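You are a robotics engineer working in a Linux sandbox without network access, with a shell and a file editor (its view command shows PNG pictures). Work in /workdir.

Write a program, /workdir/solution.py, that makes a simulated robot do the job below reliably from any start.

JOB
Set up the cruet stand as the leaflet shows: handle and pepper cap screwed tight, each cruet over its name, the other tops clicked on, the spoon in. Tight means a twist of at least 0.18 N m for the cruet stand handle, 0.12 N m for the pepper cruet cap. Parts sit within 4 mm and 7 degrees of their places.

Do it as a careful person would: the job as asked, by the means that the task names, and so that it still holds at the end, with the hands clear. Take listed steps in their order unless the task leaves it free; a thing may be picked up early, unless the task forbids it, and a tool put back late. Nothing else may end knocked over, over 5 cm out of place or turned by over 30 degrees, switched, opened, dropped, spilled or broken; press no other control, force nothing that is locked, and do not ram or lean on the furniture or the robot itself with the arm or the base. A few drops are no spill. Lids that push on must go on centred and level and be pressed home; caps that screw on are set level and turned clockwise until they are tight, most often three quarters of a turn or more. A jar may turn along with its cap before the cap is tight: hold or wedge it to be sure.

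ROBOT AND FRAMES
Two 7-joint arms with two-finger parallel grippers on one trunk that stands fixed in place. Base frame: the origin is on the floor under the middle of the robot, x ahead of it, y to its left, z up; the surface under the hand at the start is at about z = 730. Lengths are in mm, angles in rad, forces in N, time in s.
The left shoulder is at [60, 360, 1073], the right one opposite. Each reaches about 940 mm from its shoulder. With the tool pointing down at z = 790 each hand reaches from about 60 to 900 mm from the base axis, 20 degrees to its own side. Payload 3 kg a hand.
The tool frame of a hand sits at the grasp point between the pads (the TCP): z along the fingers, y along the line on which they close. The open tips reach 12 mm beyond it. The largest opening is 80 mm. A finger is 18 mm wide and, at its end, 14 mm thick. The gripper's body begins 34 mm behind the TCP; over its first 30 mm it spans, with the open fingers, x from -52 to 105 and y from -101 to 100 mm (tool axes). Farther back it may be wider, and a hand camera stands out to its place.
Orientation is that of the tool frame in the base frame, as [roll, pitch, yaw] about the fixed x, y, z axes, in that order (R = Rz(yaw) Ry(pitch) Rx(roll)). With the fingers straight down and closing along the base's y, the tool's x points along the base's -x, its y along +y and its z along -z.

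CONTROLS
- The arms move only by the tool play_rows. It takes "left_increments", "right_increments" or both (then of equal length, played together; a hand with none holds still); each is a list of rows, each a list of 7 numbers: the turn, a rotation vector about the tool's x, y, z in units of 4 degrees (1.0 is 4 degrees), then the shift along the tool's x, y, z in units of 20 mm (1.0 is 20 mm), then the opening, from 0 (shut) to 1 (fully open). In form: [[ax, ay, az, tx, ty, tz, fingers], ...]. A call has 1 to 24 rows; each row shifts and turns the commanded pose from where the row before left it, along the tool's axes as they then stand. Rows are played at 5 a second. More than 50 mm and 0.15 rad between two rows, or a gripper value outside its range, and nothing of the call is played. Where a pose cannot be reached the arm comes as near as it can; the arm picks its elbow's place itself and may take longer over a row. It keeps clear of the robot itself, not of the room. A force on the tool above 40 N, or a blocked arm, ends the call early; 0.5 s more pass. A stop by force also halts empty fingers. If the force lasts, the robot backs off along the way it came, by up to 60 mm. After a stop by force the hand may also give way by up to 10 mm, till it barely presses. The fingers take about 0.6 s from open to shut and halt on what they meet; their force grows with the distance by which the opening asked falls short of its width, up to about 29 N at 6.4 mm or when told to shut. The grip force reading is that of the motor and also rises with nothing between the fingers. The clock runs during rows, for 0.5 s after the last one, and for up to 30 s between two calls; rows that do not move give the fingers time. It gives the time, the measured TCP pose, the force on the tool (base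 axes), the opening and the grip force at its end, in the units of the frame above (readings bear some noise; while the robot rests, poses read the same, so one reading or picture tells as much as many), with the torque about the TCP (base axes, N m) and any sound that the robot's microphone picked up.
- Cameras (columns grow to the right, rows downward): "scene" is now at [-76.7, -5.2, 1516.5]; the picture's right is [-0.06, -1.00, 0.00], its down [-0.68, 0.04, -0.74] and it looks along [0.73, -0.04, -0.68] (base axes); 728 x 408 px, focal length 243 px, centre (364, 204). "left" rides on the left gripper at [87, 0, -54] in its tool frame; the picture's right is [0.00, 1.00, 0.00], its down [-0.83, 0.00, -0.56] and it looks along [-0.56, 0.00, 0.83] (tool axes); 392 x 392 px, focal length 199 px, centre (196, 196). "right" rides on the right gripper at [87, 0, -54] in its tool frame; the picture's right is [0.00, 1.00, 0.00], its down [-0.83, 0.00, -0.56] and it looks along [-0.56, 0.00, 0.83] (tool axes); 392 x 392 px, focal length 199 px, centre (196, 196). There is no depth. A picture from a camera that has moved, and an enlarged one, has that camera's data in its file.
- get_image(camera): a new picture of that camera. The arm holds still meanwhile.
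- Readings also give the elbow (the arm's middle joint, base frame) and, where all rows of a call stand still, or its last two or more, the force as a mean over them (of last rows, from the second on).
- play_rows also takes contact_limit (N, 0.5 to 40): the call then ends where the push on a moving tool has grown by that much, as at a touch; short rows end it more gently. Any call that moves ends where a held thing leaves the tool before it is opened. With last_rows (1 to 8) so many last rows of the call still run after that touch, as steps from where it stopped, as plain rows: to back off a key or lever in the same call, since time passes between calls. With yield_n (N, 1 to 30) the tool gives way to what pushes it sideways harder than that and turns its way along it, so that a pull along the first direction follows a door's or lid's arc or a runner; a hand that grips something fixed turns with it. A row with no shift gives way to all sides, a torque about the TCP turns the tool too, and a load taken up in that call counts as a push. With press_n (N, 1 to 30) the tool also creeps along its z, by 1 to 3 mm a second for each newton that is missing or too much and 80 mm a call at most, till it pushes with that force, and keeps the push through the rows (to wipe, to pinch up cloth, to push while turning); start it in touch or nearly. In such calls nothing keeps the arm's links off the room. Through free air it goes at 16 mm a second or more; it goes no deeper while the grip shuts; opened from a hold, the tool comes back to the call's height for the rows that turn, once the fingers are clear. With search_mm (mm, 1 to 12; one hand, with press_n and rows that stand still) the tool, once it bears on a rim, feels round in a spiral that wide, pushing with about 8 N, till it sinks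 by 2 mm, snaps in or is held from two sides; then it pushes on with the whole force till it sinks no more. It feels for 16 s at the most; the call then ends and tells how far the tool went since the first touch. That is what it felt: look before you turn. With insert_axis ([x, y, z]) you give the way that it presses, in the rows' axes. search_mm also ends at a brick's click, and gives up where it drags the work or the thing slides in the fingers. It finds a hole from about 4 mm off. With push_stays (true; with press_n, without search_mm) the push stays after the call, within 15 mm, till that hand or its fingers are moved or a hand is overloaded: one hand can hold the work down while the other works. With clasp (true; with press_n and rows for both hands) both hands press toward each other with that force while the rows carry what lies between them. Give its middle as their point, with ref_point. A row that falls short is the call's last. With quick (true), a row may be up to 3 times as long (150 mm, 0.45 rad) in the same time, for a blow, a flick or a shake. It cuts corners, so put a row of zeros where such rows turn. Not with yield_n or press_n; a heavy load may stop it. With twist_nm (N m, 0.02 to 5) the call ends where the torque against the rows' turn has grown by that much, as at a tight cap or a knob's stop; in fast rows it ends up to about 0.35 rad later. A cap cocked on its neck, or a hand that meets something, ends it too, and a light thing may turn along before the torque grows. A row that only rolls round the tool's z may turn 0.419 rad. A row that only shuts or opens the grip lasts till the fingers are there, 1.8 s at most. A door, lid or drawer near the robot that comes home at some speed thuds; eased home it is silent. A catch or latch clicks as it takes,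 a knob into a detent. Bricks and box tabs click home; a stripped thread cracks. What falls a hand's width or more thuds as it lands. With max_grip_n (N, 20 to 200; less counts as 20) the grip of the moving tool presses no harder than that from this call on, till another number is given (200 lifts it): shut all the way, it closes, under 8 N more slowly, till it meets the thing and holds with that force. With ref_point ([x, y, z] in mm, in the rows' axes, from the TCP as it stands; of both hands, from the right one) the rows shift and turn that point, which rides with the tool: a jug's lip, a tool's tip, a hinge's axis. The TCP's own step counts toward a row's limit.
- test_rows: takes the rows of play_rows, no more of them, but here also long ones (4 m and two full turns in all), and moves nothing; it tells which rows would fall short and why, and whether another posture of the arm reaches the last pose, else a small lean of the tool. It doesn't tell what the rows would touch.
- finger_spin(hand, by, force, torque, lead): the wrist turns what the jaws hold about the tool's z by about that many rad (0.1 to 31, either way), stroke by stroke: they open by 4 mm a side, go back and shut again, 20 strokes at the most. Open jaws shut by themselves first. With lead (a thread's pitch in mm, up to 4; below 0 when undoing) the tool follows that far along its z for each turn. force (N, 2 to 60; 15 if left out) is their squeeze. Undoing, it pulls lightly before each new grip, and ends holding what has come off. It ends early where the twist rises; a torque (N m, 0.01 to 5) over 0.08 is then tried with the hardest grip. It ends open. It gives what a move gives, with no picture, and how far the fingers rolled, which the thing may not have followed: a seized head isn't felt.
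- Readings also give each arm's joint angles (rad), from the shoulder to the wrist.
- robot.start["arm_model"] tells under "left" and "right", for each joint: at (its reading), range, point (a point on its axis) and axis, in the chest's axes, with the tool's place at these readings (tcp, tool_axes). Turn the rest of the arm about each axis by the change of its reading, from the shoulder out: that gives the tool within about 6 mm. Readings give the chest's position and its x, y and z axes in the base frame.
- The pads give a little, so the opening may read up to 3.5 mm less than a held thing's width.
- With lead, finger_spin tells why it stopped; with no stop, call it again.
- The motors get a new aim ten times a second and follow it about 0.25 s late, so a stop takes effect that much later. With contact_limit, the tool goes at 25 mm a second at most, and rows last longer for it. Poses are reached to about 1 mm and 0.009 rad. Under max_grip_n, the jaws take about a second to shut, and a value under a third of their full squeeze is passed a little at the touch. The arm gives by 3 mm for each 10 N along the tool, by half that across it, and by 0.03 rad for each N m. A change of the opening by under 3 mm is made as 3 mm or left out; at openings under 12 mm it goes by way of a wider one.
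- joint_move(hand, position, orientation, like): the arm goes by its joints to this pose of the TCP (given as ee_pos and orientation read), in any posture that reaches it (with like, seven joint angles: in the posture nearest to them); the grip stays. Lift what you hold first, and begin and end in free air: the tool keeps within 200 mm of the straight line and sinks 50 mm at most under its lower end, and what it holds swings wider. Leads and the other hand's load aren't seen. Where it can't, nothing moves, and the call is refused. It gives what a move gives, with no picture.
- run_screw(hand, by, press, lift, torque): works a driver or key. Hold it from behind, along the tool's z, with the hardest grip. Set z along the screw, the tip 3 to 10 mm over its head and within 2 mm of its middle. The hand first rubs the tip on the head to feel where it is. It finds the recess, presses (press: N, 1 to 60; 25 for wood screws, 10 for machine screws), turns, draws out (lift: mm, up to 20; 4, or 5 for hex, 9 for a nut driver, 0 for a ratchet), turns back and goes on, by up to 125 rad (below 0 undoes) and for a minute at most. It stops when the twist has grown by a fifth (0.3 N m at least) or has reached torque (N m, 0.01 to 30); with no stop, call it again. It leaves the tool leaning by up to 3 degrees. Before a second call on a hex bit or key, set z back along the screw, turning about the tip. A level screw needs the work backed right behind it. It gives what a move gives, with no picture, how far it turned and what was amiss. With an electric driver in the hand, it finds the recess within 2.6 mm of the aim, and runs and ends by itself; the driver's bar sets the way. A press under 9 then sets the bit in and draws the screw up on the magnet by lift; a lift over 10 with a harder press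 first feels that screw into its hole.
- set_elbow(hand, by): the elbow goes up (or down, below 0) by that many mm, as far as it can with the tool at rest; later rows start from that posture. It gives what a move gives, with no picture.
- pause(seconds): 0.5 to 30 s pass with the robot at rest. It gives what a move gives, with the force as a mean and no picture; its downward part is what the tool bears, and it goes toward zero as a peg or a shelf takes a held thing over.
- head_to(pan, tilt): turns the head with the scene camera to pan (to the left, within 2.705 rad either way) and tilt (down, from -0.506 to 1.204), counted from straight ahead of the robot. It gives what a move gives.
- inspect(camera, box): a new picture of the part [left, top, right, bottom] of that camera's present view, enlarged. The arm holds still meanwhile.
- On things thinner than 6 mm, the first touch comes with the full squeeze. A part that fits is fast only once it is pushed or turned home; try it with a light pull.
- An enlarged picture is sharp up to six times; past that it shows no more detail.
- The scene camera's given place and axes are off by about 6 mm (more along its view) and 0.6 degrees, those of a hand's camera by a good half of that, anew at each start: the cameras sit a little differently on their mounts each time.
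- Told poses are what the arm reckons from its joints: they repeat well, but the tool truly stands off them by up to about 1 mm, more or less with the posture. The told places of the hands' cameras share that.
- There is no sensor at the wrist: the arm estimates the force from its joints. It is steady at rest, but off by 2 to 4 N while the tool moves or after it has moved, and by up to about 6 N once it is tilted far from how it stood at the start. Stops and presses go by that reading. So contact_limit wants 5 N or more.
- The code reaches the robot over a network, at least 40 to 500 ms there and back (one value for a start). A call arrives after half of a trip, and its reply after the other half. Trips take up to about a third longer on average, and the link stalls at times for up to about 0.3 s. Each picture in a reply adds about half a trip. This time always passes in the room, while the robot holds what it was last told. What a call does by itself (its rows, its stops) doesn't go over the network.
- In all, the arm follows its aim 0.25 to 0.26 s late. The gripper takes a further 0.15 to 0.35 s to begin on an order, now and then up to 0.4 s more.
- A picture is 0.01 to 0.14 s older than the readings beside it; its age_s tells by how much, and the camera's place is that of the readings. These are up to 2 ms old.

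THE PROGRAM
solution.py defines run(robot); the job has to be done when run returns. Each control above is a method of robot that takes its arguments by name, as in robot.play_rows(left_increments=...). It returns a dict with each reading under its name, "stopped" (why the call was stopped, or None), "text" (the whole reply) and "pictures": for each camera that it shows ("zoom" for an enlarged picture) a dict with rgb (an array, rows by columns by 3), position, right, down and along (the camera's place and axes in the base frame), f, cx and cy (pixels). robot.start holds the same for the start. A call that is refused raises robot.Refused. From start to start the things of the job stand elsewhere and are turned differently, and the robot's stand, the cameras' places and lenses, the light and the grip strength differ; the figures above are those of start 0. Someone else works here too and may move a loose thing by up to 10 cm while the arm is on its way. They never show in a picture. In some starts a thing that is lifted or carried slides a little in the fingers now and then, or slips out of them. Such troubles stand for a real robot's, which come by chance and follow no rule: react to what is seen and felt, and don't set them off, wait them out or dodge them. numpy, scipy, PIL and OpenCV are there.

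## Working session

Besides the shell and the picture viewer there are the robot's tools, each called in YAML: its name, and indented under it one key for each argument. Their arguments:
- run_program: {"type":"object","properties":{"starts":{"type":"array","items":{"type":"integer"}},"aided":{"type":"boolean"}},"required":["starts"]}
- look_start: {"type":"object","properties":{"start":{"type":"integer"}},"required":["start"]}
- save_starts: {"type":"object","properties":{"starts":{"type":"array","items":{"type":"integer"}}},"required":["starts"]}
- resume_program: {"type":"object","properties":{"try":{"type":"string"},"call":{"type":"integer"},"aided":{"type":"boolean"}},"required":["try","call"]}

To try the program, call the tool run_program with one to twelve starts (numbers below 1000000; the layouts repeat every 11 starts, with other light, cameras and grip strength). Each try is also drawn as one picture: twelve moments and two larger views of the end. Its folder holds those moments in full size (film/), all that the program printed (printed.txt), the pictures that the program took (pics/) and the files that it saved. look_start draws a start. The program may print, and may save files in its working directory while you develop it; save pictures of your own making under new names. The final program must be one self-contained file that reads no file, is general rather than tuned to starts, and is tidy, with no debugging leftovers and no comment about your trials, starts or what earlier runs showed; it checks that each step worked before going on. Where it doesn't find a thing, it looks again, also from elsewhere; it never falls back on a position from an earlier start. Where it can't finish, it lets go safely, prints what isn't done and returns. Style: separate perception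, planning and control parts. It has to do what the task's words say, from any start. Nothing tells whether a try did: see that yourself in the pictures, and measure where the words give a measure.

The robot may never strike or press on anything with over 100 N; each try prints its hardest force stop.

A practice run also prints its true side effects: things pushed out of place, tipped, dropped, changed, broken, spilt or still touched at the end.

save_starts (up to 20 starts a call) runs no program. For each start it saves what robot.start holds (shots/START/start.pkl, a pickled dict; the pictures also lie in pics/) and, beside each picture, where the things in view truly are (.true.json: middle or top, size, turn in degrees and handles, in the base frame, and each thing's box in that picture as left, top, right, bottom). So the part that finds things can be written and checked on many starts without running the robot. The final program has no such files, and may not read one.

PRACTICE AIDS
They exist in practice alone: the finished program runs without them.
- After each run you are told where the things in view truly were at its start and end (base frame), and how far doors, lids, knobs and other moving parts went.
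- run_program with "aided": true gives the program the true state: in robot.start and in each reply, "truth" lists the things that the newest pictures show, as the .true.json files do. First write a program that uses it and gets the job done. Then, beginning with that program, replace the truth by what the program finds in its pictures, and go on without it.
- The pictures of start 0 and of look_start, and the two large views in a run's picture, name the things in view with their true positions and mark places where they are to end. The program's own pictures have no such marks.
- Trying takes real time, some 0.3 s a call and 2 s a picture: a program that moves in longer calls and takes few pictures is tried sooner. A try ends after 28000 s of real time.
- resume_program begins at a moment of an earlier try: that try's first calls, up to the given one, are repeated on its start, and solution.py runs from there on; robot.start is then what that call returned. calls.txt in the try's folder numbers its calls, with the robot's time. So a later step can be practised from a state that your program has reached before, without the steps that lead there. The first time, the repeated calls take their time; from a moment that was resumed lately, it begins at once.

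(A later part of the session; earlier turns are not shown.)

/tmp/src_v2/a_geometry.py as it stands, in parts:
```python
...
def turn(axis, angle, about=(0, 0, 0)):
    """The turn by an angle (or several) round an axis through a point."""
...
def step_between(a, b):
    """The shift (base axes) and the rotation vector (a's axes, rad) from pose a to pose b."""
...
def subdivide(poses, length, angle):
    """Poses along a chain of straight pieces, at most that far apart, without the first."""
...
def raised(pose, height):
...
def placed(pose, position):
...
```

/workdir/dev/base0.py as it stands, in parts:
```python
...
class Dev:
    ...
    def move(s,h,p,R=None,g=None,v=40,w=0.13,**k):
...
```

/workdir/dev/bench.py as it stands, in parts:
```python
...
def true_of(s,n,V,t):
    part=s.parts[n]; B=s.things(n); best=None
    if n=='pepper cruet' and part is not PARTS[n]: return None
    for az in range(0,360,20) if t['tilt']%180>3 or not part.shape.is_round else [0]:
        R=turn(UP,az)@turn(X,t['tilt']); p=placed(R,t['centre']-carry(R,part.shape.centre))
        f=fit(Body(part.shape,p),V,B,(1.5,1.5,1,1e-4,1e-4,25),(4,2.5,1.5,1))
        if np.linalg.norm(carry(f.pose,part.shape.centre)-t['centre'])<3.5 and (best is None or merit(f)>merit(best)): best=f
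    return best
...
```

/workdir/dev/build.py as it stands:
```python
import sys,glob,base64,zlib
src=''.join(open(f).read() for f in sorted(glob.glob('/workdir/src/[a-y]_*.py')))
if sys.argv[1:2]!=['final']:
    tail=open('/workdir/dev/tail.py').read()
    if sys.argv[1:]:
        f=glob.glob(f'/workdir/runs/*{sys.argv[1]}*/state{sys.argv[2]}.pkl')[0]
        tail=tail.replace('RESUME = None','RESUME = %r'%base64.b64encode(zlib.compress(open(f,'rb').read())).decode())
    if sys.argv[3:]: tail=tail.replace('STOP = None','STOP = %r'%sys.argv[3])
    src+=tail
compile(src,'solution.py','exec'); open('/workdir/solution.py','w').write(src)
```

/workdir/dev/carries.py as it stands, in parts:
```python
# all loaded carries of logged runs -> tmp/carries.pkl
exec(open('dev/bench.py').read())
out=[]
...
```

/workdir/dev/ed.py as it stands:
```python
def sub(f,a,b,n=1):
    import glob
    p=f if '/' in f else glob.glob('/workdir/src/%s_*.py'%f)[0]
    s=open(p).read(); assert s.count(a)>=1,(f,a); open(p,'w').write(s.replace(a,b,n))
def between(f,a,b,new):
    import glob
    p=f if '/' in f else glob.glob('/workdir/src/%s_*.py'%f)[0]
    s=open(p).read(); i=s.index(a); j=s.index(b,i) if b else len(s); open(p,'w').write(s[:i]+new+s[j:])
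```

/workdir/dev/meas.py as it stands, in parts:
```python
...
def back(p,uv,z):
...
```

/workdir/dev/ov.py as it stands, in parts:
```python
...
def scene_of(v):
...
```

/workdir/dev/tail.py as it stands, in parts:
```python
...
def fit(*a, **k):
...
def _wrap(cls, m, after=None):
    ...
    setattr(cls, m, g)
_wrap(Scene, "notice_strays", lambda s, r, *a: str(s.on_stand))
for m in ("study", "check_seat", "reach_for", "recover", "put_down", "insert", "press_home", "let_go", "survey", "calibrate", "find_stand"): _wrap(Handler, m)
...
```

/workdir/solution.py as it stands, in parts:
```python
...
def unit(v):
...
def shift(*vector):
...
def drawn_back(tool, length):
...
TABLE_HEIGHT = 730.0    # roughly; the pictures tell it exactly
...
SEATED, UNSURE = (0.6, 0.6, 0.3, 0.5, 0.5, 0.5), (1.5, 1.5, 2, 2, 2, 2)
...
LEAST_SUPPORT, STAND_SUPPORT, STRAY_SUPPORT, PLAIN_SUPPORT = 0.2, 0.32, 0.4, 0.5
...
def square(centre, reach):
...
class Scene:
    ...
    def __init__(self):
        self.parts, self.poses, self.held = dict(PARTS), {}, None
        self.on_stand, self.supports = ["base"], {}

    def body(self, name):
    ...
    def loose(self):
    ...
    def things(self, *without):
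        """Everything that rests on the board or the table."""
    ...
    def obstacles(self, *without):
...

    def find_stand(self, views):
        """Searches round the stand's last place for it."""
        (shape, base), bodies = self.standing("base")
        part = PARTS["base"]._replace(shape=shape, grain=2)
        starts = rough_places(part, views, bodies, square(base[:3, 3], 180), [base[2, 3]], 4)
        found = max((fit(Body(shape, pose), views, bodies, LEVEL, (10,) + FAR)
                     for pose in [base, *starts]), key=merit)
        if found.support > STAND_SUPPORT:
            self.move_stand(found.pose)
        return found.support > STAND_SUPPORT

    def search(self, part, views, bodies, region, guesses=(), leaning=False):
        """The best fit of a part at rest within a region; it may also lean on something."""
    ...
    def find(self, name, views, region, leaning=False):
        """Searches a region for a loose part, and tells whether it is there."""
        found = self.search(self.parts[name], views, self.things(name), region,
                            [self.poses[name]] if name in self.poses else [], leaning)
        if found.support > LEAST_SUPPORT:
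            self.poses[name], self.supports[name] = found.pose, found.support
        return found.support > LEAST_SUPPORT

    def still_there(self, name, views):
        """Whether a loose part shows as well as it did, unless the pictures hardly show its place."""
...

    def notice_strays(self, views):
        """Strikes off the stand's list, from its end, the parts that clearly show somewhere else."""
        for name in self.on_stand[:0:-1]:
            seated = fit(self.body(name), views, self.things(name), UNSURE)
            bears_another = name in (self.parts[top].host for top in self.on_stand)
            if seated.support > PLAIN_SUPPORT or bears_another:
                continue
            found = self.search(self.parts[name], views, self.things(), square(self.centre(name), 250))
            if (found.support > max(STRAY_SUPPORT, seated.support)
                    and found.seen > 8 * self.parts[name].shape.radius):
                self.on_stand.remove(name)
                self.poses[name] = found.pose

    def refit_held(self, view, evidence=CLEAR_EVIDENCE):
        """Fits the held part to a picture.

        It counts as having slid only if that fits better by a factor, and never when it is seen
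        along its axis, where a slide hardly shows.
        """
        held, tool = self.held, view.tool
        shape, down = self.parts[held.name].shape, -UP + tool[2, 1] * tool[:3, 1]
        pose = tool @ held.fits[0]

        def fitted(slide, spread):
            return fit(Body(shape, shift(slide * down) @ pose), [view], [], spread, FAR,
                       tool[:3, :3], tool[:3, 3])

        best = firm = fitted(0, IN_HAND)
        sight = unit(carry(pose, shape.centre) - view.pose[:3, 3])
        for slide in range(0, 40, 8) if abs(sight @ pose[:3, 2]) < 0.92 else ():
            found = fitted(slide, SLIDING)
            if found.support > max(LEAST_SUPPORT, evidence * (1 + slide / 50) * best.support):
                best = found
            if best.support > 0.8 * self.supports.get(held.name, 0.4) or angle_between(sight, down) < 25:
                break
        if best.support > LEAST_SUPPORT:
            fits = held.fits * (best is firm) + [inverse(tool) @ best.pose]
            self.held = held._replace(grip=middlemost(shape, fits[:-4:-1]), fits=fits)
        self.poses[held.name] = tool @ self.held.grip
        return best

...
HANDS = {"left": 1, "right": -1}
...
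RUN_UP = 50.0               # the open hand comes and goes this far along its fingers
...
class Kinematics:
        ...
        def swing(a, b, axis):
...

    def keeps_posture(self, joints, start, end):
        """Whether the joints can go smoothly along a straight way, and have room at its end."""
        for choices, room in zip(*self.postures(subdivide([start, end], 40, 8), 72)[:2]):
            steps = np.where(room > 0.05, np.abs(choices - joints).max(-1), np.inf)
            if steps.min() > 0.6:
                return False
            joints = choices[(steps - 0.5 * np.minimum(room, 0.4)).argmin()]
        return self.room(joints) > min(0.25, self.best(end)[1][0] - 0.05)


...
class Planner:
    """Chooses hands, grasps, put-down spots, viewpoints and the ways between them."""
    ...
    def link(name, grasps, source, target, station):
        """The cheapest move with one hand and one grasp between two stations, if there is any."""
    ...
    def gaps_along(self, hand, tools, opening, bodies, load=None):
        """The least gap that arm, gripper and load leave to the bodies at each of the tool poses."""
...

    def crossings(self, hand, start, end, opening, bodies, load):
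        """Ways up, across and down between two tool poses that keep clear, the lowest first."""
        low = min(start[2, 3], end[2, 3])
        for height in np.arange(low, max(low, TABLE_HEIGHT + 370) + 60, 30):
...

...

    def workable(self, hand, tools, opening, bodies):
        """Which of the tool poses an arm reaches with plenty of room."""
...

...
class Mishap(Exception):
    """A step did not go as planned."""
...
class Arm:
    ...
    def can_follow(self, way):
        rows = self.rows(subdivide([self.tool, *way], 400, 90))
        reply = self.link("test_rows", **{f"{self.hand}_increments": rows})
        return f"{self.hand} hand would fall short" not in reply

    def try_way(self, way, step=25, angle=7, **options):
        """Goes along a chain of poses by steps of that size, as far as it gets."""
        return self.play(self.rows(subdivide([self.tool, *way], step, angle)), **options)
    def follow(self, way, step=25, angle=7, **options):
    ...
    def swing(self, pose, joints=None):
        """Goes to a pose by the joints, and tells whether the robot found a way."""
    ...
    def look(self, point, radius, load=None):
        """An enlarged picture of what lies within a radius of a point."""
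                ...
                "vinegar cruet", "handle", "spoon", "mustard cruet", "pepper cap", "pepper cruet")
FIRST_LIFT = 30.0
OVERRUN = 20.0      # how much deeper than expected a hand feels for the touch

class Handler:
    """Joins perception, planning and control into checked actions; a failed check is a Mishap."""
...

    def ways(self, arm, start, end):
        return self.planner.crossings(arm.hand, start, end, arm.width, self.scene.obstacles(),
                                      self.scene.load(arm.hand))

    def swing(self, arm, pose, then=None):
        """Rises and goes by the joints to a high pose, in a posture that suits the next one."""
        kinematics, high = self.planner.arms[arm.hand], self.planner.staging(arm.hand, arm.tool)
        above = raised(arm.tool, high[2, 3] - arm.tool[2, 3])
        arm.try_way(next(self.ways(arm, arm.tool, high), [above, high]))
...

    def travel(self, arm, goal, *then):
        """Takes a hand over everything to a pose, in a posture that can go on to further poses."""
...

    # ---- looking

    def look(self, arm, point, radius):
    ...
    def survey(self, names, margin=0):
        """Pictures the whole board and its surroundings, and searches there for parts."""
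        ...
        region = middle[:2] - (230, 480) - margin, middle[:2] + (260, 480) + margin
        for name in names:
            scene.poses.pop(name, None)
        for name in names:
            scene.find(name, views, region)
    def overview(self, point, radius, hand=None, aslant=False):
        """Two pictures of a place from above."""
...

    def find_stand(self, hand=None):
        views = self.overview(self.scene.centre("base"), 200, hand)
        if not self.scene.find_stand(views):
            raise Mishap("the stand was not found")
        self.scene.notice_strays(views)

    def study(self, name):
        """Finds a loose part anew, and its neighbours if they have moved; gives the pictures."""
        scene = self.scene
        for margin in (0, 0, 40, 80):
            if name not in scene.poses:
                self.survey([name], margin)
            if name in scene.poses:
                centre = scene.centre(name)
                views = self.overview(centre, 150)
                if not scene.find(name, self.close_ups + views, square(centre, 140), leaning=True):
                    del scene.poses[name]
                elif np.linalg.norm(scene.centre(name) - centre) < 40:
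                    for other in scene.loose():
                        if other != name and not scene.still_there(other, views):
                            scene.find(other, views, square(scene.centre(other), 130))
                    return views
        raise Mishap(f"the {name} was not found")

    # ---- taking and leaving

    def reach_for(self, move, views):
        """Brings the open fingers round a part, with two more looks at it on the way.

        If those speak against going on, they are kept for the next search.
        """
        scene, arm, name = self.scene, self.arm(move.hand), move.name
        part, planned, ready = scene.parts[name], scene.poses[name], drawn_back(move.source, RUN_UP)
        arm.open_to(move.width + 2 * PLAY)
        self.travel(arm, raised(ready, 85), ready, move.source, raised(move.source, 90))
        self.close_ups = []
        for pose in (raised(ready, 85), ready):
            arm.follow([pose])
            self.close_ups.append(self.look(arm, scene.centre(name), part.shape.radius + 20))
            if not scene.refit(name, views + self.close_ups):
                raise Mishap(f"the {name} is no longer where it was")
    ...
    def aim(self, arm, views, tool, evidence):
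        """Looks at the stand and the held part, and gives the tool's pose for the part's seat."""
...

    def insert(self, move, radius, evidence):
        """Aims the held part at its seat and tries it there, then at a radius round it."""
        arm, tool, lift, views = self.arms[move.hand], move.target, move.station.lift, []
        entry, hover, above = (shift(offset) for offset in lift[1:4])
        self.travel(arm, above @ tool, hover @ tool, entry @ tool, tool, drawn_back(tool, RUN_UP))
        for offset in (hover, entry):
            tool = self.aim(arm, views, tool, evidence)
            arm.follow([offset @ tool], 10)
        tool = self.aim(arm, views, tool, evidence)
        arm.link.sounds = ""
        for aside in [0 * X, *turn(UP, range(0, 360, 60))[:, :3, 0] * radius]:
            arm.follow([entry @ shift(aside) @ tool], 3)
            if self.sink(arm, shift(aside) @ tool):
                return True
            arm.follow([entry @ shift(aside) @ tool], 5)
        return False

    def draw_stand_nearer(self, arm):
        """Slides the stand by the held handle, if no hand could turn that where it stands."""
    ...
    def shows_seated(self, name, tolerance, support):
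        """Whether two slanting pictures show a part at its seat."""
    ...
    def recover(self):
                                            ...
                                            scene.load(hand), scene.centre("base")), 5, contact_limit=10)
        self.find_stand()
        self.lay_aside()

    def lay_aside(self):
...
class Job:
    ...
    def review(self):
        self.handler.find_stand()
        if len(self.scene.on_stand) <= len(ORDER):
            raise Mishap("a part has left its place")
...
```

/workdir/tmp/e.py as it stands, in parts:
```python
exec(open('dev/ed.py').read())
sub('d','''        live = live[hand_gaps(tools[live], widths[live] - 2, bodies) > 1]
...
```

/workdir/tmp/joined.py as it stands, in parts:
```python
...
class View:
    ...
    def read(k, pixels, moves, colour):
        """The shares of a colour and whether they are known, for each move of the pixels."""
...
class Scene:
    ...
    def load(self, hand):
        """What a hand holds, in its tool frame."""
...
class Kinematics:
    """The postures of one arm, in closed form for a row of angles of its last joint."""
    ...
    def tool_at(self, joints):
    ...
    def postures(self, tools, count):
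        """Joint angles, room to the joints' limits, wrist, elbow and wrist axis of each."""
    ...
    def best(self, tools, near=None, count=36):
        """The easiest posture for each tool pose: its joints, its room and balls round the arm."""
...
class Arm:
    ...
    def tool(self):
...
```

```bash
cd /workdir && export OMP_NUM_THREADS=1 OPENBLAS_NUM_THREADS=1 && sed -n '60,135p' src/a_geometry.py; cat > tmp/ways.py <<'E'
exec(open('dev/bench.py').read())
C=pickle.load(open('tmp/carries.pkl','rb'))
def joints_at(K,tool,q):
    J,room=[a[0] for a in K.postures(tool[None],144)[:2]]
    return J[np.where(room>-0.05,np.abs(J[:,3:]-q).sum(1),99).argmin()]
def keeps(K,joints,chain):
    for choices, room in zip(*K.postures(subdivide(chain, 40, 8), 72)[:2]):
        steps = np.where(room > 0.05, np.abs(choices - joints).max(-1), np.inf)
        if steps.min() > 0.6: return False
        joints = choices[(steps - 0.5 * np.minimum(room, 0.4)).argmin()]
    return K.room(joints) > min(0.25, K.best(chain[-1])[1][0] - 0.05)
n=0; tot=np.zeros(5,int)
for c in C:
    if not c['swings'] or c['a']['held'][0]=='pepper cruet' and c['swings']==2: continue
    K=Kinematics(c['start'],c['hand']); a,b=c['a']['tool'],c['b']; qa=joints_at(K,a,c['qa']); qb=joints_at(K,b,c['qb'])
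    h=max(a[2,3],b[2,3],900); A,B=raised(a,h-a[2,3]),raised(b,h-b[2,3])
    mv,sp=step_between(A,B); ang=np.linalg.norm(sp); 
    def via(atts): return [a,A,*[placed(t,A[:3,3]+(B-A)[:3,3]*(k+1)/(len(atts)+1)) for k,t in enumerate(atts)],B,b]
    short=keeps(K,qa,via([]))
    long_=keeps(K,qa,via([A@turn(sp/ang,np.degrees(ang-2*np.pi)*k/4) for k in (1,2,3)])) if ang>1.5 else False
    qn=K.best(b,qa)[0][0]
    line=keeps(K,qa,via([K.tool_at(q) for q in np.linspace(qa,qn,7)[1:-1]]))
    line2=keeps(K,qa,via([K.tool_at(q) for q in np.linspace(qa,qb,7)[1:-1]]))
    r=[short,long_,line,line2]; tot+=r+[any(r)]; n+=1
    print(c['run'][4:],c['a']['held'][0][:9],c['hand'][0],c['swings'],'%.0f'%np.degrees(ang),qa.round(1)[[0,2,4,5,6]],qb.round(1)[[0,2,4,5,6]],''.join('x' if v else '.' for v in r))
print(n,tot)
E
python tmp/ways.py | sed 's/  */ /g' | tail -48
```

```text
    return np.asarray(points) @ np.swapaxes(pose[..., :3, :3], -1, -2) + (
        pose[:3, 3] if pose.ndim == 2 else pose[..., None, :3, 3])


def angle_between(a, b):
    return np.degrees(np.arccos(np.clip(dot(unit(a), unit(b)), -1, 1)))


def heading(vector):
    return np.degrees(np.arctan2(vector[..., 1], vector[..., 0]))


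def wrap(angle, period=360.0):
    return (angle + period / 2) % period - period / 2


def step_between(a, b):
    """The shift (base axes) and the rotation vector (a's axes, rad) from pose a to pose b."""
    return b[:3, 3] - a[:3, 3], Rotation.from_matrix(a[:3, :3].T @ b[:3, :3]).as_rotvec()


def subdivide(poses, length, angle):
    """Poses along a chain of straight pieces, at most that far apart, without the first."""
    chain = []
    for a, b in zip(poses, poses[1:]):
        move, spin = step_between(a, b)
        count = int(np.ceil(max(np.linalg.norm(move) / length,
                                np.degrees(np.linalg.norm(spin)) / angle, 1e-6)))
        parts = np.arange(1, count + 1)[:, None] / count
        chain.extend(pose_of(a[:3, :3] @ Rotation.from_rotvec(parts * spin).as_matrix(),
                             a[:3, 3] + parts * move))
    return np.array(chain)


def raised(pose, height):
    return shift(0, 0, height) @ pose


def drawn_back(tool, length):
    return tool @ shift(0, 0, -length)


def pointing(azimuth, lean, roll=0):
    """A tool whose fingers lean from straight down toward an azimuth.

    With roll 0 the camera is on the low, near side; with roll 180 on the high, far side.
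    """
    return turn(UP, azimuth) @ turn(Y, 180 - np.asarray(lean)) @ turn(UP, roll)


def placed(pose, position):
    return pose_of(pose[..., :3, :3], position)


# =============================================================================
# Shapes
# =============================================================================

YELLOW, RED, JET, BLACK, GREY, CREAM, BLUE, STEEL, WOOD, BAIZE, CLEAR = range(11)

# Where two faces meet: point, direction, both normals, the way across, both colours, length.
Seams = namedtuple("Seams", "point tangent normal_a normal_b across colour_a colour_b length")
# What a camera sees of the seams: `inside` is the colour on the side that `outward` leaves.
Outline = namedtuple("Outline", "point outward inside length")


def joined(records):
    return type(records[0])(*map(np.concatenate, zip(*records)))


def selected(record, which):
    return type(record)(*(field[which] for field in record))


class Turned:
    """A round solid, from its profile: (radius, height, colour of the next stretch) points."""
start123 vinegar s l 7 105 [ 0.3 -0.3 1.2 1.4 0.9] [-0.2 0.9 -2.2 0.9 -1. ] x.x.
start124 pepper cr l 1 45 [-0.6 0.9 -1.1 1. -2.8] [ 0.5 0.4 -0.5 0.8 -2.9] x.xx
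start124 vinegar s r 1 112 [ 0.4 0. 0.3 0.5 -1.3] [-0.1 1. -2.4 1.6 -0.9] ..x.
start124 mustard l r 1 146 [-0.3 0.3 0.5 1.4 0.8] [ 1.1 -0.6 -0.6 0.8 -1.4] ..xx
start125 oil cruet l 5 89 [-0.2 0.8 -1.2 0.6 -2.6] [-0. 0.2 1.2 0.4 0.5] .xxx
start125 handle r 1 130 [ 0.5 -0.4 -0.1 0.8 -1.9] [-0.2 0.6 0.1 0.4 1.8] ..xx
start125 pepper cr l 1 98 [-0.8 0.8 -0.5 1. -1.6] [ 0.8 0. -1.3 1.4 -0.8] x.xx
start125 spoon r 1 96 [-0.5 0.9 -0.9 0.9 -2.1] [ 0.4 0.5 -2.4 1.3 -0.7] x.xx
start127 pepper cr l 1 111 [-0.6 0.8 -0.7 1.2 -1.6] [ 0.1 0.9 -2.5 1.7 -0.8] x.x.
start127 pepper ca r 1 16 [ 0.2 0.1 -0.1 0.7 -3.5] [-0.4 1. -0.8 0.9 -3.1] ....
start127 oil cruet l 1 12 [-0.5 0.9 0.1 1.1 1.4] [-0. 0.4 0.5 1.4 1.3] x.xx
start127 spoon r 1 99 [ 0.3 0. 0.1 0.9 -2.3] [ 0.4 0.4 -2.4 1.3 -0.7] ..x.
start126 handle l 1 140 [ 0.6 0.2 -0.5 1.5 -0.6] [ 1.6 -1.2 0.1 0.4 1.5] ....
start126 handle l 1 144 [ 1. -0.9 0.5 0.6 1.4] [-0.3 1.2 -2.2 1.8 -0.9] .xx.
start126 mustard l r 1 132 [ 0.4 -0.2 1.3 1. 1.1] [ 0.8 0.2 -1. 1.3 -1. ] ..x.
start128 vinegar s l 1 175 [-0.4 0.6 -2.4 0.4 -1.1] [ 0.6 0.2 -0.5 0.7 1.1] ....
start128 mustard c l 1 7 [-1. 0.9 2.2 0.4 0. ] [ 0.7 -0.3 2.4 0.5 0.7] ...x
start128 spoon r 1 158 [ 0.2 -0. -0.1 0.3 0.6] [ 1.2 -0.6 -2.5 0.8 -0.1] .x..
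start129 handle r 7 94 [ 0.6 -0.4 -0.2 1. -0.7] [ 1.2 -0.7 2.5 0.4 -2. ] ....
start129 pepper cr l 1 90 [-0.3 0.5 -1.6 1. -0.6] [ 0.5 0.1 -1. 0.1 -2.2] ....
start129 oil cruet l 1 30 [-0.8 0.8 0.2 0.9 1.4] [0.1 0.1 0.8 1.4 1.2] x.xx
start129 oil stopp l 1 148 [-0.7 0.8 -0.7 1.1 -2.1] [-0.3 0.7 0.7 1. 1.2] ..xx
start129 vinegar s l 7 119 [ 0.3 -0.1 0. 0.5 1.8] [-0. 0.8 -2.7 1.4 -0.7] .xxx
start130 handle r 1 172 [-0.1 -0. 0.3 0.5 1.3] [ 0.6 -0. -0.1 0.9 -0.9] .xxx
start130 handle r 1 143 [ 0.5 0.1 -0. 0.7 -1. ] [-0.1 0.5 2.7 0.9 -0. ] ....
start130 pepper ca r 1 2 [ 0.2 -0.2 0.2 0.7 -3.4] [ 0.3 -0.3 0.2 0.7 -3.5] ....
start130 oil cruet l 1 3 [ 0.2 -0.4 1.2 1.3 1. ] [0. 0.6 0.5 0.8 1.6] x.xx
start130 pepper cr r 7 165 [ 0.7 0.1 -1.1 1.5 -0.8] [ 0.1 -0.2 1.2 1.6 1.1] ....
start130 mustard l r 1 156 [-0. 0.1 0.4 1.7 0.6] [ 0.4 0.3 -1.1 1.4 -0.9] ..xx
start131 handle r 1 141 [ 0.4 -0.4 0.4 1.1 -1.5] [ 0.1 0.4 2.9 0.9 -0.1] ..x.
start131 spoon r 1 168 [0.1 0. 0.1 0.5 0.6] [ 0.9 -0.2 -1.9 1.4 -0.6] .x..
start134 handle r 1 144 [-0.1 0.5 0.2 0.8 1.6] [-0.3 1.1 -2.4 0.4 1.5] ....
start134 mustard c l 7 90 [ 0.2 -0.1 -0.1 0.3 -2.9] [ 1. -0.9 1.3 0.8 1.5] ..xx
start134 vinegar s r 1 119 [ 0.2 0.4 -0.2 0.5 -0.9] [-0. 0.8 -2.5 1.3 -0.8] x...
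start137 handle l 7 116 [-0.2 0.5 -0.8 1.6 -0.4] [ 1.5 -1.2 0.1 0.3 1.4] ....
start137 mustard l r 7 122 [-0.1 0.6 0.3 0.9 1.3] [ 0.8 0.1 -1.1 1. -1.3] ..xx
start138 handle l 1 93 [ 0.7 -0. -0.5 0.6 -2. ] [-0.1 -0. 0.6 1. 1. ] ..xx
start138 handle l 1 63 [ 0.4 0.1 -0.3 0.3 -2.8] [ 0.2 -0.3 0.7 1. 1. ] ..xx
start138 oil cruet l 1 14 [ 0.3 -0.5 1.4 1.4 1. ] [ 0.2 -0.1 1. 1.4 1.2] x.xx
start138 vinegar c l 1 38 [ 0.5 -0.4 -1.7 0.5 -0.6] [ 1.1 -0.6 -1.2 0.3 -1.3] ....
start138 mustard c l 1 40 [-0. 0.3 1.9 0.2 0.8] [-0.7 1.1 0.8 0.2 1.2] x..x
start139 vinegar s r 1 115 [ 0.5 0. 0.3 0.5 -1.4] [-0. 0.7 -2.4 1.3 -0.8] ....
start139 spoon r 1 173 [ 0.2 -0. -0.1 0.3 0.6] [ 1.2 -0.5 -1.8 0.9 -0.5] .x..
start140 handle r 7 95 [ 0.5 -0.3 -0.3 1. -0.6] [ 1.2 -0.7 2.5 0.4 -2. ] ....
start140 oil cruet l 1 30 [-0.8 0.8 0.2 0.9 1.4] [0. 0.3 0.7 1.3 1.2] x.xx
start140 oil stopp l 1 148 [-0.7 0.8 -0.7 1.1 -2.1] [-0.3 0.7 0.7 1. 1.2] ..xx
start140 vinegar s l 7 120 [ 0.3 -0. 0. 0.5 1.8] [-0. 0.8 -2.7 1.4 -0.7] .xxx
89 [22 13 48 42 61]
```

```bash
cd /workdir && for r in 045_start140 039_start130; do grep -A9 "^insert oil cruet" runs/$r/log.txt | head -7 | cut -c1-330; done; grep -h "test_rows" runs/0{39,45}*/log.txt | sed 's/^ *[0-9]* test_rows //' | cut -c1-230 | sed 's/[0-9.]\+/N/g' | sort | uniq -c | sort -rn | head -5; for k in 1; do grep -c "test_rows" runs/0{39,45}*/log.txt | tr '\n' ' '; done
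```

```text
insert oil cruet left [796.5 406.8 824.6] az-75 l50 r180 -> [774.1  74.9 838.7] az-105 l50 r180 [740s]
    693 play_ l 16  [ 569.3  404.7 1098.9] az-75 l50 r180 F [0.9 1.1 2.4] Mz -0.45 w 20.4 q [2.2 0.6 1.1 1.3]  
    694 joint l 0  [ 570.6   96.1 1099.5] az-105 l50 r180 F [-0.9  2.7  2.8] Mz -0.2 w 20.4 q [2.  0.9 1.3 1.1]  
    697 play_ l 15  [794.1  95.9 928.3] az-105 l50 r180 F [-1.8  1.1  3.7] Mz -0.2 w 20.4 q [0.9 0.7 1.3 1.2]  
    look 699 pic 111
   refit_held oil cruet s0.47 seen 106 err [0.1 0.3 0.2] t1/0 y-30/85@0 in tool [-57.6  -0.4  58.8] lean 49.6
   track base True 1 views s0.38/0.38 seen 967/957 err [-0.1  1.1  0.9] t0/0 y-1/-91@0
insert oil cruet left [794.8 227.9 824.4] az-92 l50 r180 -> [775.2 -50.7 838.4] az-90 l50 r180 [1290s]
    719 play_ l 16  [ 569.6  227.1 1100.7] az-92 l50 r180 F [ 2.2 -0.3 -2.3] Mz -0.26 w 20.5 q [2.2 0.8 1.1 1.2]  
    720 joint l 0  [ 570.3  -29.6 1099.8] az-90 l50 r180 F [ 3.2 -0.6 -1. ] Mz -0.23 w 20.5 q [2.  1.  0.8 1.5]  
    723 play_ l 15  [796.8 -28.5 930. ] az-89 l50 r180 F [ 0.8 -0.3 -1.8] Mz -0.05 w 20.5 q [1.1 0.5 0.8 1.6]  
    look 725 pic 117
   refit_held oil cruet s0.42 seen 119 err [ 0.6 -1.4  0.9] t1/0 y-14/107@0 in tool [-57.6  -0.9  58.8] lean 49.6
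   track base True 1 views s0.40/0.41 seen 977/976 err [0.3 0.2 0.6] t0/0 y1/-89@0
runs/039_start126/log.txt:0 runs/039_start128/log.txt:0 runs/039_start129/log.txt:0 runs/039_start130/log.txt:0 runs/039_start131/log.txt:0 runs/039_start134/log.txt:0 runs/045_start139/log.txt:0 runs/045_start140/log.txt:0 
```

```bash
cd /workdir && python - <<'E'
import glob,re,collections,numpy as np
T=collections.defaultdict(list); F=collections.defaultdict(list); R=collections.defaultdict(list)
for f in sorted(sum((glob.glob(f'runs/{p}*/log.txt') for p in ('035','036','037','038','039','044','045','048')),[])):
    mode=None; last={}
    for l in open(f):
        if l.startswith('study '): mode=l[6:].split(' [')[0]
        elif l.startswith('survey'): mode='survey'
        elif m:=re.match(r'\s+find (.+) True s([\d.]+) err \[([^]]*)\].*@(\d+)',l):
            e=np.linalg.norm(np.array(m[3].split(),float)); s=float(m[2]); k=(m[1],'survey' if mode=='survey' else 'study' if mode==m[1] else 'other')
            if e<9:
                T[k].append(s)
                if m[1] in last and k[1]=='study': R[m[1]].append(s/last[m[1]])
                last[m[1]]=s
            elif e>25: F[k].append(s)
for n in sorted({k[0] for k in T}):
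    print('%-15s'%n,*[f"{w} {np.percentile(T[n,w],[0,10,50]).round(2)} F{sorted(F[n,w])[-6:]}" for w in ('survey','study')],'ratio',np.sort(R[n])[:3].round(2))
E
```

```text
frame           survey [0.68 0.72 0.76] F[0.34] study [0.65 0.7  0.73] F[] ratio [0.92 0.93 0.94]
handle          survey [0.53 0.67 0.73] F[0.21, 0.42, 0.43, 0.52, 0.55] study [0.51 0.65 0.71] F[0.21, 0.23, 0.23, 0.26] ratio [0.77 0.91 0.93]
mustard cruet   survey [0.35 0.52 0.73] F[] study [0.55 0.72 0.8 ] F[0.36, 0.39, 0.4, 0.41, 0.52, 0.56] ratio [0.94 0.99 0.99]
mustard lid     survey [0.38 0.41 0.51] F[] study [0.39 0.46 0.5 ] F[] ratio [0.8  0.86 0.87]
oil cruet       survey [0.44 0.48 0.57] F[0.36] study [0.36 0.46 0.54] F[] ratio [0.65 0.86 0.89]
oil stopper     survey [0.37 0.43 0.75] F[] study [0.32 0.37 0.77] F[] ratio [0.83 0.85 0.86]
pepper cap      survey [0.44 0.46 0.54] F[] study [0.39 0.42 0.48] F[] ratio [0.74 0.78 0.85]
pepper cruet    survey [0.34 0.35 0.4 ] F[] study [0.25 0.35 0.42] F[] ratio [0.78 0.78 0.79]
spoon           survey [0.51 0.54 0.76] F[] study [0.67 0.69 0.75] F[] ratio [0.95 0.95 0.96]
vinegar cruet   survey [0.44 0.47 0.5 ] F[] study [0.44 0.46 0.49] F[] ratio [0.9  0.94 0.94]
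vinegar stopper survey [0.69 0.7  0.77] F[] study [0.68 0.7  0.78] F[] ratio [0.97 0.97 0.97]
```

```bash
cd /workdir && export OMP_NUM_THREADS=1 OPENBLAS_NUM_THREADS=1 && python - <<'E'
exec(open('dev/ed.py').read())
# --- loaded ways
sub('d','''    def keeps_posture(self, joints, start, end):
        """Whether the joints can go smoothly along a straight way, and have room at its end."""
        for choices, room in zip(*self.postures(subdivide([start, end], 40, 8), 72)[:2]):''','''    def keeps_posture(self, joints, way):
        """Whether the joints can go smoothly along a chain of poses, and have room at its end."""
        for choices, room in zip(*self.postures(subdivide(way, 40, 8), 72)[:2]):''')
sub('d','''min(0.25, self.best(end)[1][0] - 0.05)
''','''min(0.25, self.best(way[-1])[1][0] - 0.05)

    def turnings(self, joints, start, end):
        """Attitudes to pass between two poses: none, those that suit the joints, the long way round."""
        yield []
        yield [self.tool_at(q) for q in np.linspace(joints, self.best(end, joints)[0][0], 7)[1:-1]]
        spin = np.degrees(step_between(start, end)[1])
        if np.linalg.norm(spin) > 90:
            yield start @ turn(unit(spin), (np.linalg.norm(spin) - 360) * np.array([0.25, 0.5, 0.75]))
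''')
between('d','    def crossings(','    def workable(','''    def crossings(self, hand, start, end, opening, bodies, load, attitudes):
        """Ways up, across and down between two tool poses that keep clear, the lowest first."""
        low = min(start[2, 3], end[2, 3])
        for height in np.arange(low, max(low, TABLE_HEIGHT + 370) + 60, 30):
            a, b = (raised(pose, max(height - pose[2, 3], 0)) for pose in (start, end))
            way = [a, *map(placed, attitudes, np.linspace(a, b, len(attitudes) + 2)[1:-1, :3, 3]), b]
            if self.gaps_along(hand, subdivide([a, *way], 20, 8), opening, bodies, load).min() > 9:
                yield way + [end]

    def staging(self, hand, tool, scene):
        """A pose high up and easy to reach, where an arm may change its posture.

        That is near the robot, but with a load if possible over the board, beside the stand.
        """
        (x, y, z), side = tool[:3, 3], HANDS[hand]
        places = [(min(x, 570), side * max(side * y, least)) for least in (-30, 60, 150, 240)]
        if scene.load(hand):
            places[:0] = scene.poses["board"][:2, 3] + [(-back, side * 200) for back in (50, 90, 130)]
        poses = placed(tool, [(*place, max(z, TABLE_HEIGHT + 370)) for place in places])
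        return poses[np.minimum(self.arms[hand].best(poses)[1], 0.25).argmax()]

    def stops(self, hand, start, end, scene):
        """High and free tool poses, with their joints, on the way from one posture to another."""
        front = scene.poses["board"][0, 3] - 130 if scene.load(hand) else -np.inf
        for joints in np.linspace(start, end, 8)[1:-1]:
            tool = self.arms[hand].tool_at(joints)
            tool = placed(tool, np.maximum(tool[:3, 3], (front, -np.inf, TABLE_HEIGHT + 330)))
            if self.gaps_along(hand, tool[None], 80, scene.obstacles(), scene.load(hand))[0] > 9:
                yield tool, joints

''')
sub('f','''    def ways(self, arm, start, end):
        return self.planner.crossings(arm.hand, start, end, arm.width, self.scene.obstacles(),
                                      self.scene.load(arm.hand))''','''    def ways(self, arm, start, end, attitudes=()):
        return self.planner.crossings(arm.hand, start, end, arm.width, self.scene.obstacles(),
                                      self.scene.load(arm.hand), attitudes)''')
sub('f','''        kinematics, high = self.planner.arms[arm.hand], self.planner.staging(arm.hand, arm.tool)
''','''        kinematics = self.planner.arms[arm.hand]
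        high = self.planner.staging(arm.hand, arm.tool, self.scene)
''')
between('f','    def travel(','    # ---- looking','''    def glide(self, arm, goal, onward):
        """Goes to a pose in the arm's present posture, if it can go on from there; tells whether so.

        With a load it tries more ways to turn, since that keeps the load low.
        """
        kinematics, start = self.planner.arms[arm.hand], arm.tool
        turnings = kinematics.turnings(arm.joints, start, goal) if self.scene.load(arm.hand) else [()]
        for attitudes in turnings:
            for way in islice(self.ways(arm, start, goal, attitudes), 2):
                if kinematics.keeps_posture(arm.joints, [start, *way]) and arm.can_follow(way + onward):
                    arm.follow(way)
                    return kinematics.room(arm.joints) > 0.12
        return False

    def travel(self, arm, goal, *then):
        """Takes a hand over everything to a pose, in a posture that can go on to further poses."""
        high = self.planner.staging(arm.hand, goal, self.scene)
        if self.glide(arm, goal, [*then, goal, *next(self.ways(arm, goal, high), [])]):
            return
        lowest = min((goal, *then), key=lambda pose: pose[2, 3])
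        self.swing(arm, high, lowest)
        way = next((way for way in islice(self.ways(arm, arm.tool, goal), 2)
                    if arm.can_follow([*way, *then])), None)
        if not way:
            self.planner.shunned.append((arm.hand, lowest))
            raise Mishap(f"the {arm.hand} arm found no way")
        arm.follow(way)

''')
sub('e','''        reply = self.link("test_rows", **{f"{self.hand}_increments": rows})
        return f"{self.hand} hand would fall short" not in reply''','''        try:
            reply = self.link("test_rows", **{f"{self.hand}_increments": rows})
        except Refusal:
            return False
        return f"{self.hand} hand would fall short" not in reply''')
# --- strays
between('c','    def notice_strays(','    def refit_held(','''    def stray_pose(self, name, views):
        """Where a part of the stand shows better than in its place, if anywhere."""
        seated = fit(self.body(name), views, self.things(name), UNSURE)
        if seated.support > PLAIN_SUPPORT or name in (self.parts[top].host for top in self.on_stand):
            return None
        found = self.search(self.parts[name], views, self.things(), square(self.centre(name), 250))
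        shows = found.seen > 8 * self.parts[name].shape.radius
        return found.pose if shows and found.support > max(STRAY_SUPPORT, seated.support) else None

''')
between('f','    def find_stand(','    # ---- taking and leaving','''    def find_stand(self, hand=None):
        views = self.overview(self.scene.centre("base"), 200, hand)
        if not self.scene.find_stand(views):
            raise Mishap("the stand was not found")
        return views

    def notice_strays(self, views):
        """Strikes off the stand's list the cruets and tops that show elsewhere and not at their seats."""
        scene = self.scene
        for name in scene.on_stand[:2:-1]:
            pose = scene.stray_pose(name, views)
            if pose is not None and not self.shows_seated(name, 6, STAND_SUPPORT):
                scene.on_stand.remove(name)
                scene.poses[name] = pose

    def examine(self, name):
        """Searches round a loose part's last place; gives pictures with it in their middle, if any."""
        scene = self.scene
        for _ in range(3 * (name in scene.poses)):
            centre = scene.centre(name)
            views = self.overview(centre, 150)
            if not scene.find(name, self.close_ups + views, square(centre, 140), leaning=True):
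                break
            if np.linalg.norm(scene.centre(name) - centre) < 40:
                return views
        scene.poses.pop(name, None)
        return None

    def study(self, name):
        """Finds a loose part anew, and its neighbours if they have moved; gives the pictures.

        Unless it shows about as well as it ever did, the whole table is searched as well.
        """
        scene, finds = self.scene, []
        for margin in (None, 0, 40, 80):
            if margin is not None:
                self.survey([name], margin)
            if views := self.examine(name):
                finds.append((scene.supports[name], scene.poses[name], views))
            if finds and (margin is not None or finds[0][0] > 0.6 * scene.best_supports[name]):
                break
        if not finds:
            raise Mishap(f"the {name} was not found")
        scene.supports[name], scene.poses[name], views = max(finds, key=lambda find: find[0])
        for other in scene.loose():
            if other != name and not scene.still_there(other, views):
                scene.find(other, views, square(scene.centre(other), 130))
        return views

''')
sub('f','''        for name in names:
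            scene.poses.pop(name, None)
        for name in names:''','''        for name in names:''')
sub('c','''self.on_stand, self.supports = ["base"], {}''','''self.on_stand, self.supports, self.best_supports = ["base"], {}, Counter()''')
sub('c','''            self.poses[name], self.supports[name] = found.pose, found.support
''','''            self.poses[name], self.supports[name] = found.pose, found.support
            self.best_supports[name] = max(self.best_supports[name], found.support)
''')
sub('f','''        self.find_stand()
        self.lay_aside()
''','''        views = self.find_stand()
        self.lay_aside()
        self.notice_strays(views)
''')
sub('g','''        self.handler.find_stand()
''','''        self.handler.notice_strays(self.handler.find_stand())
''')
# --- lookout
between('f','    def insert(','        arm.link.sounds = ""\n        for aside','''    def insert(self, move, radius, evidence):
        """Aims the held part at its seat and tries it there, then at a radius round it.

        The hand that brings the handle hides most of the stand, so it first looks from farther back.
        """
        arm, tool, lift, views = self.arms[move.hand], move.target, move.station.lift, []
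        entry, hover, above = (shift(offset) for offset in lift[1:4])
        start, stages = above @ tool, [hover, entry]
        lookout = drawn_back(start, LOOKOUT)
        if move.name == "handle" and self.planner.workable(
                move.hand, [lookout], arm.width, self.scene.obstacles()).all():
            start, stages = lookout, [above, *stages]
        self.travel(arm, start, *(offset @ tool for offset in stages), tool, drawn_back(tool, RUN_UP))
        for offset in stages:
            tool = self.aim(arm, views, tool, evidence)
            arm.follow([offset @ tool], 10)
        tool = self.aim(arm, views, tool, evidence)
''')
sub('f','FIRST_LIFT = 30.0\n','FIRST_LIFT, LOOKOUT = 30.0, 130.0\n')
sub('/workdir/dev/tail.py','_wrap(Scene, "notice_strays", lambda s, r, *a: str(s.on_stand))','''_wrap(Handler, "notice_strays", lambda s, r, *a: str(s.scene.on_stand))
_wrap(Scene, "stray_pose", lambda s, r, n, *a: "" if r is None else "%s %s" % (n, r[:3, 3]))
_wrap(Handler, "glide", lambda s, r, arm, *a: "%s %s turning %d" % (s.scene.held.name, r, _S.get("att", 0)) if s.scene.load(arm.hand) and (not r or _S.get("att")) else "")
_ways = Handler.ways
def _wayed(self, arm, start, end, attitudes=()):
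    _S["att"] = len(attitudes); return _ways(self, arm, start, end, attitudes)
Handler.ways = _wayed''')
E
python dev/build.py final && awk 'length>105{print FILENAME": "FNR": "length}' solution.py
cat > tmp/ways2.py <<'E'
exec(open('dev/bench.py').read())
import collections
C=pickle.load(open('tmp/carries.pkl','rb'))
def joints_at(K,tool,q):
    J,room=[a[0] for a in K.postures(tool[None],144)[:2]]
    return J[np.where(room>-0.05,np.abs(J[:,3:]-q).sum(1),99).argmin()]
N=collections.Counter(); T=[]; xs=[]; Z=[]
for c in C:
    if c['a']['held'][0]=='pepper cruet' and c['swings']==2: continue
    P=Planner(c['start']); h=c['hand']; K=P.arms[h]; a,b=c['a']['tool'],c['b']; qa=joints_at(K,a,c['qa']); s=scene_of(c['a']); t=time.time()
    got=next(((k,w) for k,att in enumerate(K.turnings(qa,a,b)) for w in islice(P.crossings(h,a,b,c['a']['width'],s.obstacles(),s.load(h),att),2) if K.keeps_posture(qa,[a,*w])),(-1,None))
    N[bool(c['swings']),got[0]]+=1; T.append(time.time()-t)
    if got[0]>0: Z.append(max(p[2,3] for p in got[1]))
    if got[0]<0: xs.append([int(P.staging(h,p,s)[0,3]-s.poses['board'][0,3]) for p in (a,b)])
print(sorted(N.items()),np.percentile(T,[50,90,100]),np.percentile(Z,[10,50,90,100])); print(xs)
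E
python tmp/ways2.py
```

```text
solution.py: 1977: 106
[((False, -1), 5), ((False, 0), 324), ((False, 1), 1), ((True, -1), 29), ((True, 0), 21), ((True, 1), 35), ((True, 2), 4)] [0.01 0.07 0.28] [820.76 921.6  969.69 973.3 ]
[[-50, -50], [-50, -50], [-50, -50], [-50, -50], [-50, -50], [-50, -50], [-50, -50], [-50, -50], [-50, -50], [-50, -50], [-50, -50], [-50, -50], [-50, -173], [-50, -50], [-50, -50], [-50, -50], [-50, -50], [-50, -50], [-50, -50], [-50, -50], [-50, -50], [-50, -50], [-50, -50], [-50, -50], [-50, -50], [-90, -50], [-50, -50], [-50, -50], [-50, -50], [-50, -50], [-50, -172], [-50, -50], [-50, -50], [-50, -50]]
```

```bash
cd /workdir && export OMP_NUM_THREADS=1 OPENBLAS_NUM_THREADS=1 && sed -n 1977p solution.py; python - <<'E'
exec(open('dev/ed.py').read())
between('f','        start, stages = above @ tool, [hover, entry]','            tool = self.aim(arm, views, tool, evidence)','''        way = [above @ tool, hover @ tool, entry @ tool, tool, drawn_back(tool, RUN_UP)]
        lookout = drawn_back(way[0], LOOKOUT)
        if move.name == "handle" and self.planner.workable(
                move.hand, [lookout], arm.width, self.scene.obstacles()).all():
            self.travel(arm, lookout, *way)
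            views.append(self.look(arm, self.scene.centre("base"), 90))
        self.travel(arm, *way)
        for offset in (hover, entry):
''')
sub('f','''"""Strikes off the stand's list the cruets and tops that show elsewhere and not at their seats."""''','''"""Strikes off the stand's list the cruets and tops that show elsewhere, and not in place."""''')
E
python dev/build.py final && awk 'length>105{print FILENAME": "FNR": "length}' solution.py; python dev/build.py
```

```text
        """Strikes off the stand's list the cruets and tops that show elsewhere and not at their seats."""
```

run_program:
  starts: [149,151,152,153]
  aided: true

```text
start 149: the program ran to its end; ended at 1897 s after 1048 calls; force stops 0; side effects: none; picture: runs/049_start149/film.png
truly, at the start (base frame, mm): cruet stand base middle [745.0, 40.0, 782.0], turned -90.0 degrees; cruet ring frame middle [863.0, -224.0, 752.0], turned 160.0 degrees; oil cruet middle [796.0, 218.0, 784.0], turned -117.0 degrees; vinegar cruet middle [647.0, 344.0, 784.0], turned 23.0 degrees; pepper cruet middle [821.0, 473.0, 748.0], turned -3.0 degrees; mustard cruet middle [882.0, 240.0, 774.0], turned 25.0 degrees; mustard spoon middle [747.0, -134.0, 756.0], turned 143.0 degrees; cruet stand handle middle [761.0, -128.0, 749.0], turned 92.0 degrees; oil stopper middle [637.0, 178.0, 752.0], turned 84.0 degrees; vinegar stopper middle [715.0, 162.0, 752.0], turned 29.0 degrees; pepper cruet cap middle [715.0, -221.0, 755.0], turned 51.0 degrees; mustard cruet lid middle [624.0, -150.0, 750.0], turned -78.0 degrees; green baize board middle [745.0, 40.0, 758.0], turned -90.0 degrees
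truly, at the end (base frame, mm): cruet stand base middle [745.0, 40.0, 782.0], turned -90.0 degrees; cruet ring frame middle [745.0, 39.0, 797.0], turned 180.0 degrees; oil cruet middle [772.0, 69.0, 798.0], turned -134.0 degrees; vinegar cruet middle [715.0, 11.0, 798.0], turned -20.0 degrees; pepper cruet middle [773.0, 12.0, 791.0], turned 62.0 degrees; mustard cruet middle [717.0, 67.0, 788.0], turned -2.0 degrees; mustard spoon middle [716.0, 68.0, 822.0], turned -39.0 degrees; cruet stand handle middle [745.0, 40.0, 866.0], turned 96.0 degrees; oil stopper middle [772.0, 69.0, 847.0], turned 83.0 degrees; vinegar stopper middle [715.0, 11.0, 850.0], turned 61.0 degrees; pepper cruet cap middle [773.0, 12.0, 829.0], turned -3.0 degrees; mustard cruet lid middle [717.0, 67.0, 822.0], turned -59.0 degrees
While trying to mount the vinegar stopper: the vinegar stopper is no longer where it was.
While trying to mount the spoon: the right hand lost what it held.

start 151: the program ran to its end; ended at 2329 s after 1215 calls; force stops 0; side effects: none; picture: runs/049_start151/film.png
truly, at the start (base frame, mm): cruet stand base middle [745.0, 40.0, 782.0], turned -90.0 degrees; cruet ring frame middle [785.0, -186.0, 752.0], turned 174.0 degrees; oil cruet middle [798.0, 400.0, 784.0], turned 116.0 degrees; vinegar cruet middle [543.0, 227.0, 747.0], turned -95.0 degrees; pepper cruet middle [884.0, 44.0, 777.0], turned 126.0 degrees; mustard cruet middle [880.0, 380.0, 774.0], turned 82.0 degrees; mustard spoon middle [674.0, -162.0, 751.0], turned -155.0 degrees; cruet stand handle middle [617.0, -270.0, 749.0], turned 150.0 degrees; oil stopper middle [731.0, 363.0, 752.0], turned -85.0 degrees; vinegar stopper middle [716.0, 197.0, 752.0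], turned 9.0 degrees; pepper cruet cap middle [738.0, -315.0, 755.0], turned -105.0 degrees; mustard cruet lid middle [626.0, -128.0, 750.0], turned 78.0 degrees; green baize board middle [745.0, 40.0, 758.0], turned -90.0 degrees
truly, at the end (base frame, mm): cruet stand base middle [744.0, 40.0, 782.0], turned -91.0 degrees; cruet ring frame middle [744.0, 41.0, 797.0], turned 178.0 degrees; oil cruet middle [772.0, 68.0, 798.0], turned 86.0 degrees; vinegar cruet middle [715.0, 14.0, 798.0], turned 143.0 degrees; pepper cruet middle [773.0, 11.0, 791.0], turned 178.0 degrees; mustard cruet middle [716.0, 69.0, 788.0], turned 53.0 degrees; mustard spoon middle [716.0, 69.0, 822.0], turned -156.0 degrees; cruet stand handle middle [744.0, 40.0, 866.0], turned 87.0 degrees; oil stopper middle [772.0, 68.0, 847.0], turned 83.0 degrees; vinegar stopper middle [715.0, 14.0, 850.0], turned -125.0 degrees; pepper cruet cap middle [773.0, 11.0, 829.0], turned 157.0 degrees; mustard cruet lid middle [716.0, 69.0, 822.0], turned 78.0 degrees
While trying to mount the spoon: the right hand lost what it held.

start 152: the program ran to its end; ended at 1827 s after 1062 calls; force stops 0; side effects: none; picture: runs/049_start152/film.png
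truly, at the start (base frame, mm): cruet stand base middle [746.0, -86.0, 782.0], turned -89.0 degrees; cruet ring frame middle [855.0, -362.0, 752.0], turned -162.0 degrees; oil cruet middle [793.0, 221.0, 784.0], turned 104.0 degrees; vinegar cruet middle [537.0, -10.0, 749.0], turned 90.0 degrees; pepper cruet middle [885.0, 81.0, 777.0], turned -5.0 degrees; mustard cruet middle [887.0, 242.0, 774.0], turned -154.0 degrees; mustard spoon middle [635.0, -260.0, 751.0], turned -76.0 degrees; cruet stand handle middle [640.0, -408.0, 749.0], turned 173.0 degrees; oil stopper middle [622.0, 164.0, 752.0], turned -102.0 degrees; vinegar stopper middle [752.0, 30.0, 752.0], turned 2.0 degrees; pepper cruet cap middle [739.0, -318.0, 755.0], turned -18.0 degrees; mustard cruet lid middle [687.0, -237.0, 751.0], turned -89.0 degrees; green baize board middle [746.0, -86.0, 758.0], turned -89.0 degrees
truly, at the end (base frame, mm): cruet stand base middle [745.0, -87.0, 782.0], turned -91.0 degrees; cruet ring frame middle [744.0, -88.0, 797.0], turned 179.0 degrees; oil cruet middle [772.0, -59.0, 798.0], turned 109.0 degrees; vinegar cruet middle [714.0, -115.0, 798.0], turned 34.0 degrees; pepper cruet middle [772.0, -116.0, 791.0], turned 165.0 degrees; mustard cruet middle [718.0, -59.0, 788.0], turned 168.0 degrees; mustard spoon middle [718.0, -59.0, 822.0], turned 96.0 degrees; cruet stand handle middle [745.0, -87.0, 866.0], turned 83.0 degrees; oil stopper middle [772.0, -59.0, 847.0], turned 83.0 degrees; vinegar stopper middle [714.0, -115.0, 850.0], turned -170.0 degrees; pepper cruet cap middle [772.0, -116.0, 829.0], turned 41.0 degrees; mustard cruet lid middle [718.0, -59.0, 822.0], turned 149.0 degrees

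start 153: the program ran to its end; ended at 1919 s after 975 calls; force stops 0; side effects: none; picture: runs/049_start153/film.png
truly, at the start (base frame, mm): cruet stand base middle [745.0, -10.0, 782.0], turned -90.0 degrees; cruet ring frame middle [795.0, -358.0, 752.0], turned 3.0 degrees; oil cruet middle [882.0, 257.0, 784.0], turned -143.0 degrees; vinegar cruet middle [627.0, 133.0, 784.0], turned -146.0 degrees; pepper cruet middle [894.0, -39.0, 777.0], turned 168.0 degrees; mustard cruet middle [768.0, 277.0, 774.0], turned -52.0 degrees; mustard spoon middle [619.0, -333.0, 751.0], turned -126.0 degrees; cruet stand handle middle [826.0, -185.0, 749.0], turned 2.0 degrees; oil stopper middle [616.0, 254.0, 752.0], turned 86.0 degrees; vinegar stopper middle [763.0, 102.0, 752.0], turned -95.0 degrees; pepper cruet cap middle [624.0, -214.0, 755.0], turned 54.0 degrees; mustard cruet lid middle [907.0, -186.0, 744.0], turned -121.0 degrees; green baize board middle [745.0, -10.0, 758.0], turned -90.0 degrees
truly, at the end (base frame, mm): cruet stand base middle [746.0, -9.0, 782.0], turned -85.0 degrees; cruet ring frame middle [746.0, -10.0, 797.0], turned 4.0 degrees; oil cruet middle [772.0, 22.0, 798.0], turned 173.0 degrees; vinegar cruet middle [720.0, -40.0, 798.0], turned -154.0 degrees; pepper cruet middle [776.0, -35.0, 791.0], turned 156.0 degrees; mustard cruet middle [716.0, 16.0, 788.0], turned -63.0 degrees; mustard spoon middle [716.0, 16.0, 822.0], turned 85.0 degrees; cruet stand handle middle [746.0, -9.0, 866.0], turned 98.0 degrees; oil stopper middle [772.0, 22.0, 847.0], turned 90.0 degrees; vinegar stopper middle [720.0, -40.0, 850.0], turned -126.0 degrees; pepper cruet cap middle [776.0, -35.0, 829.0], turned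 -51.0 degrees; mustard cruet lid middle [716.0, 16.0, 822.0], turned 180.0 degrees
```

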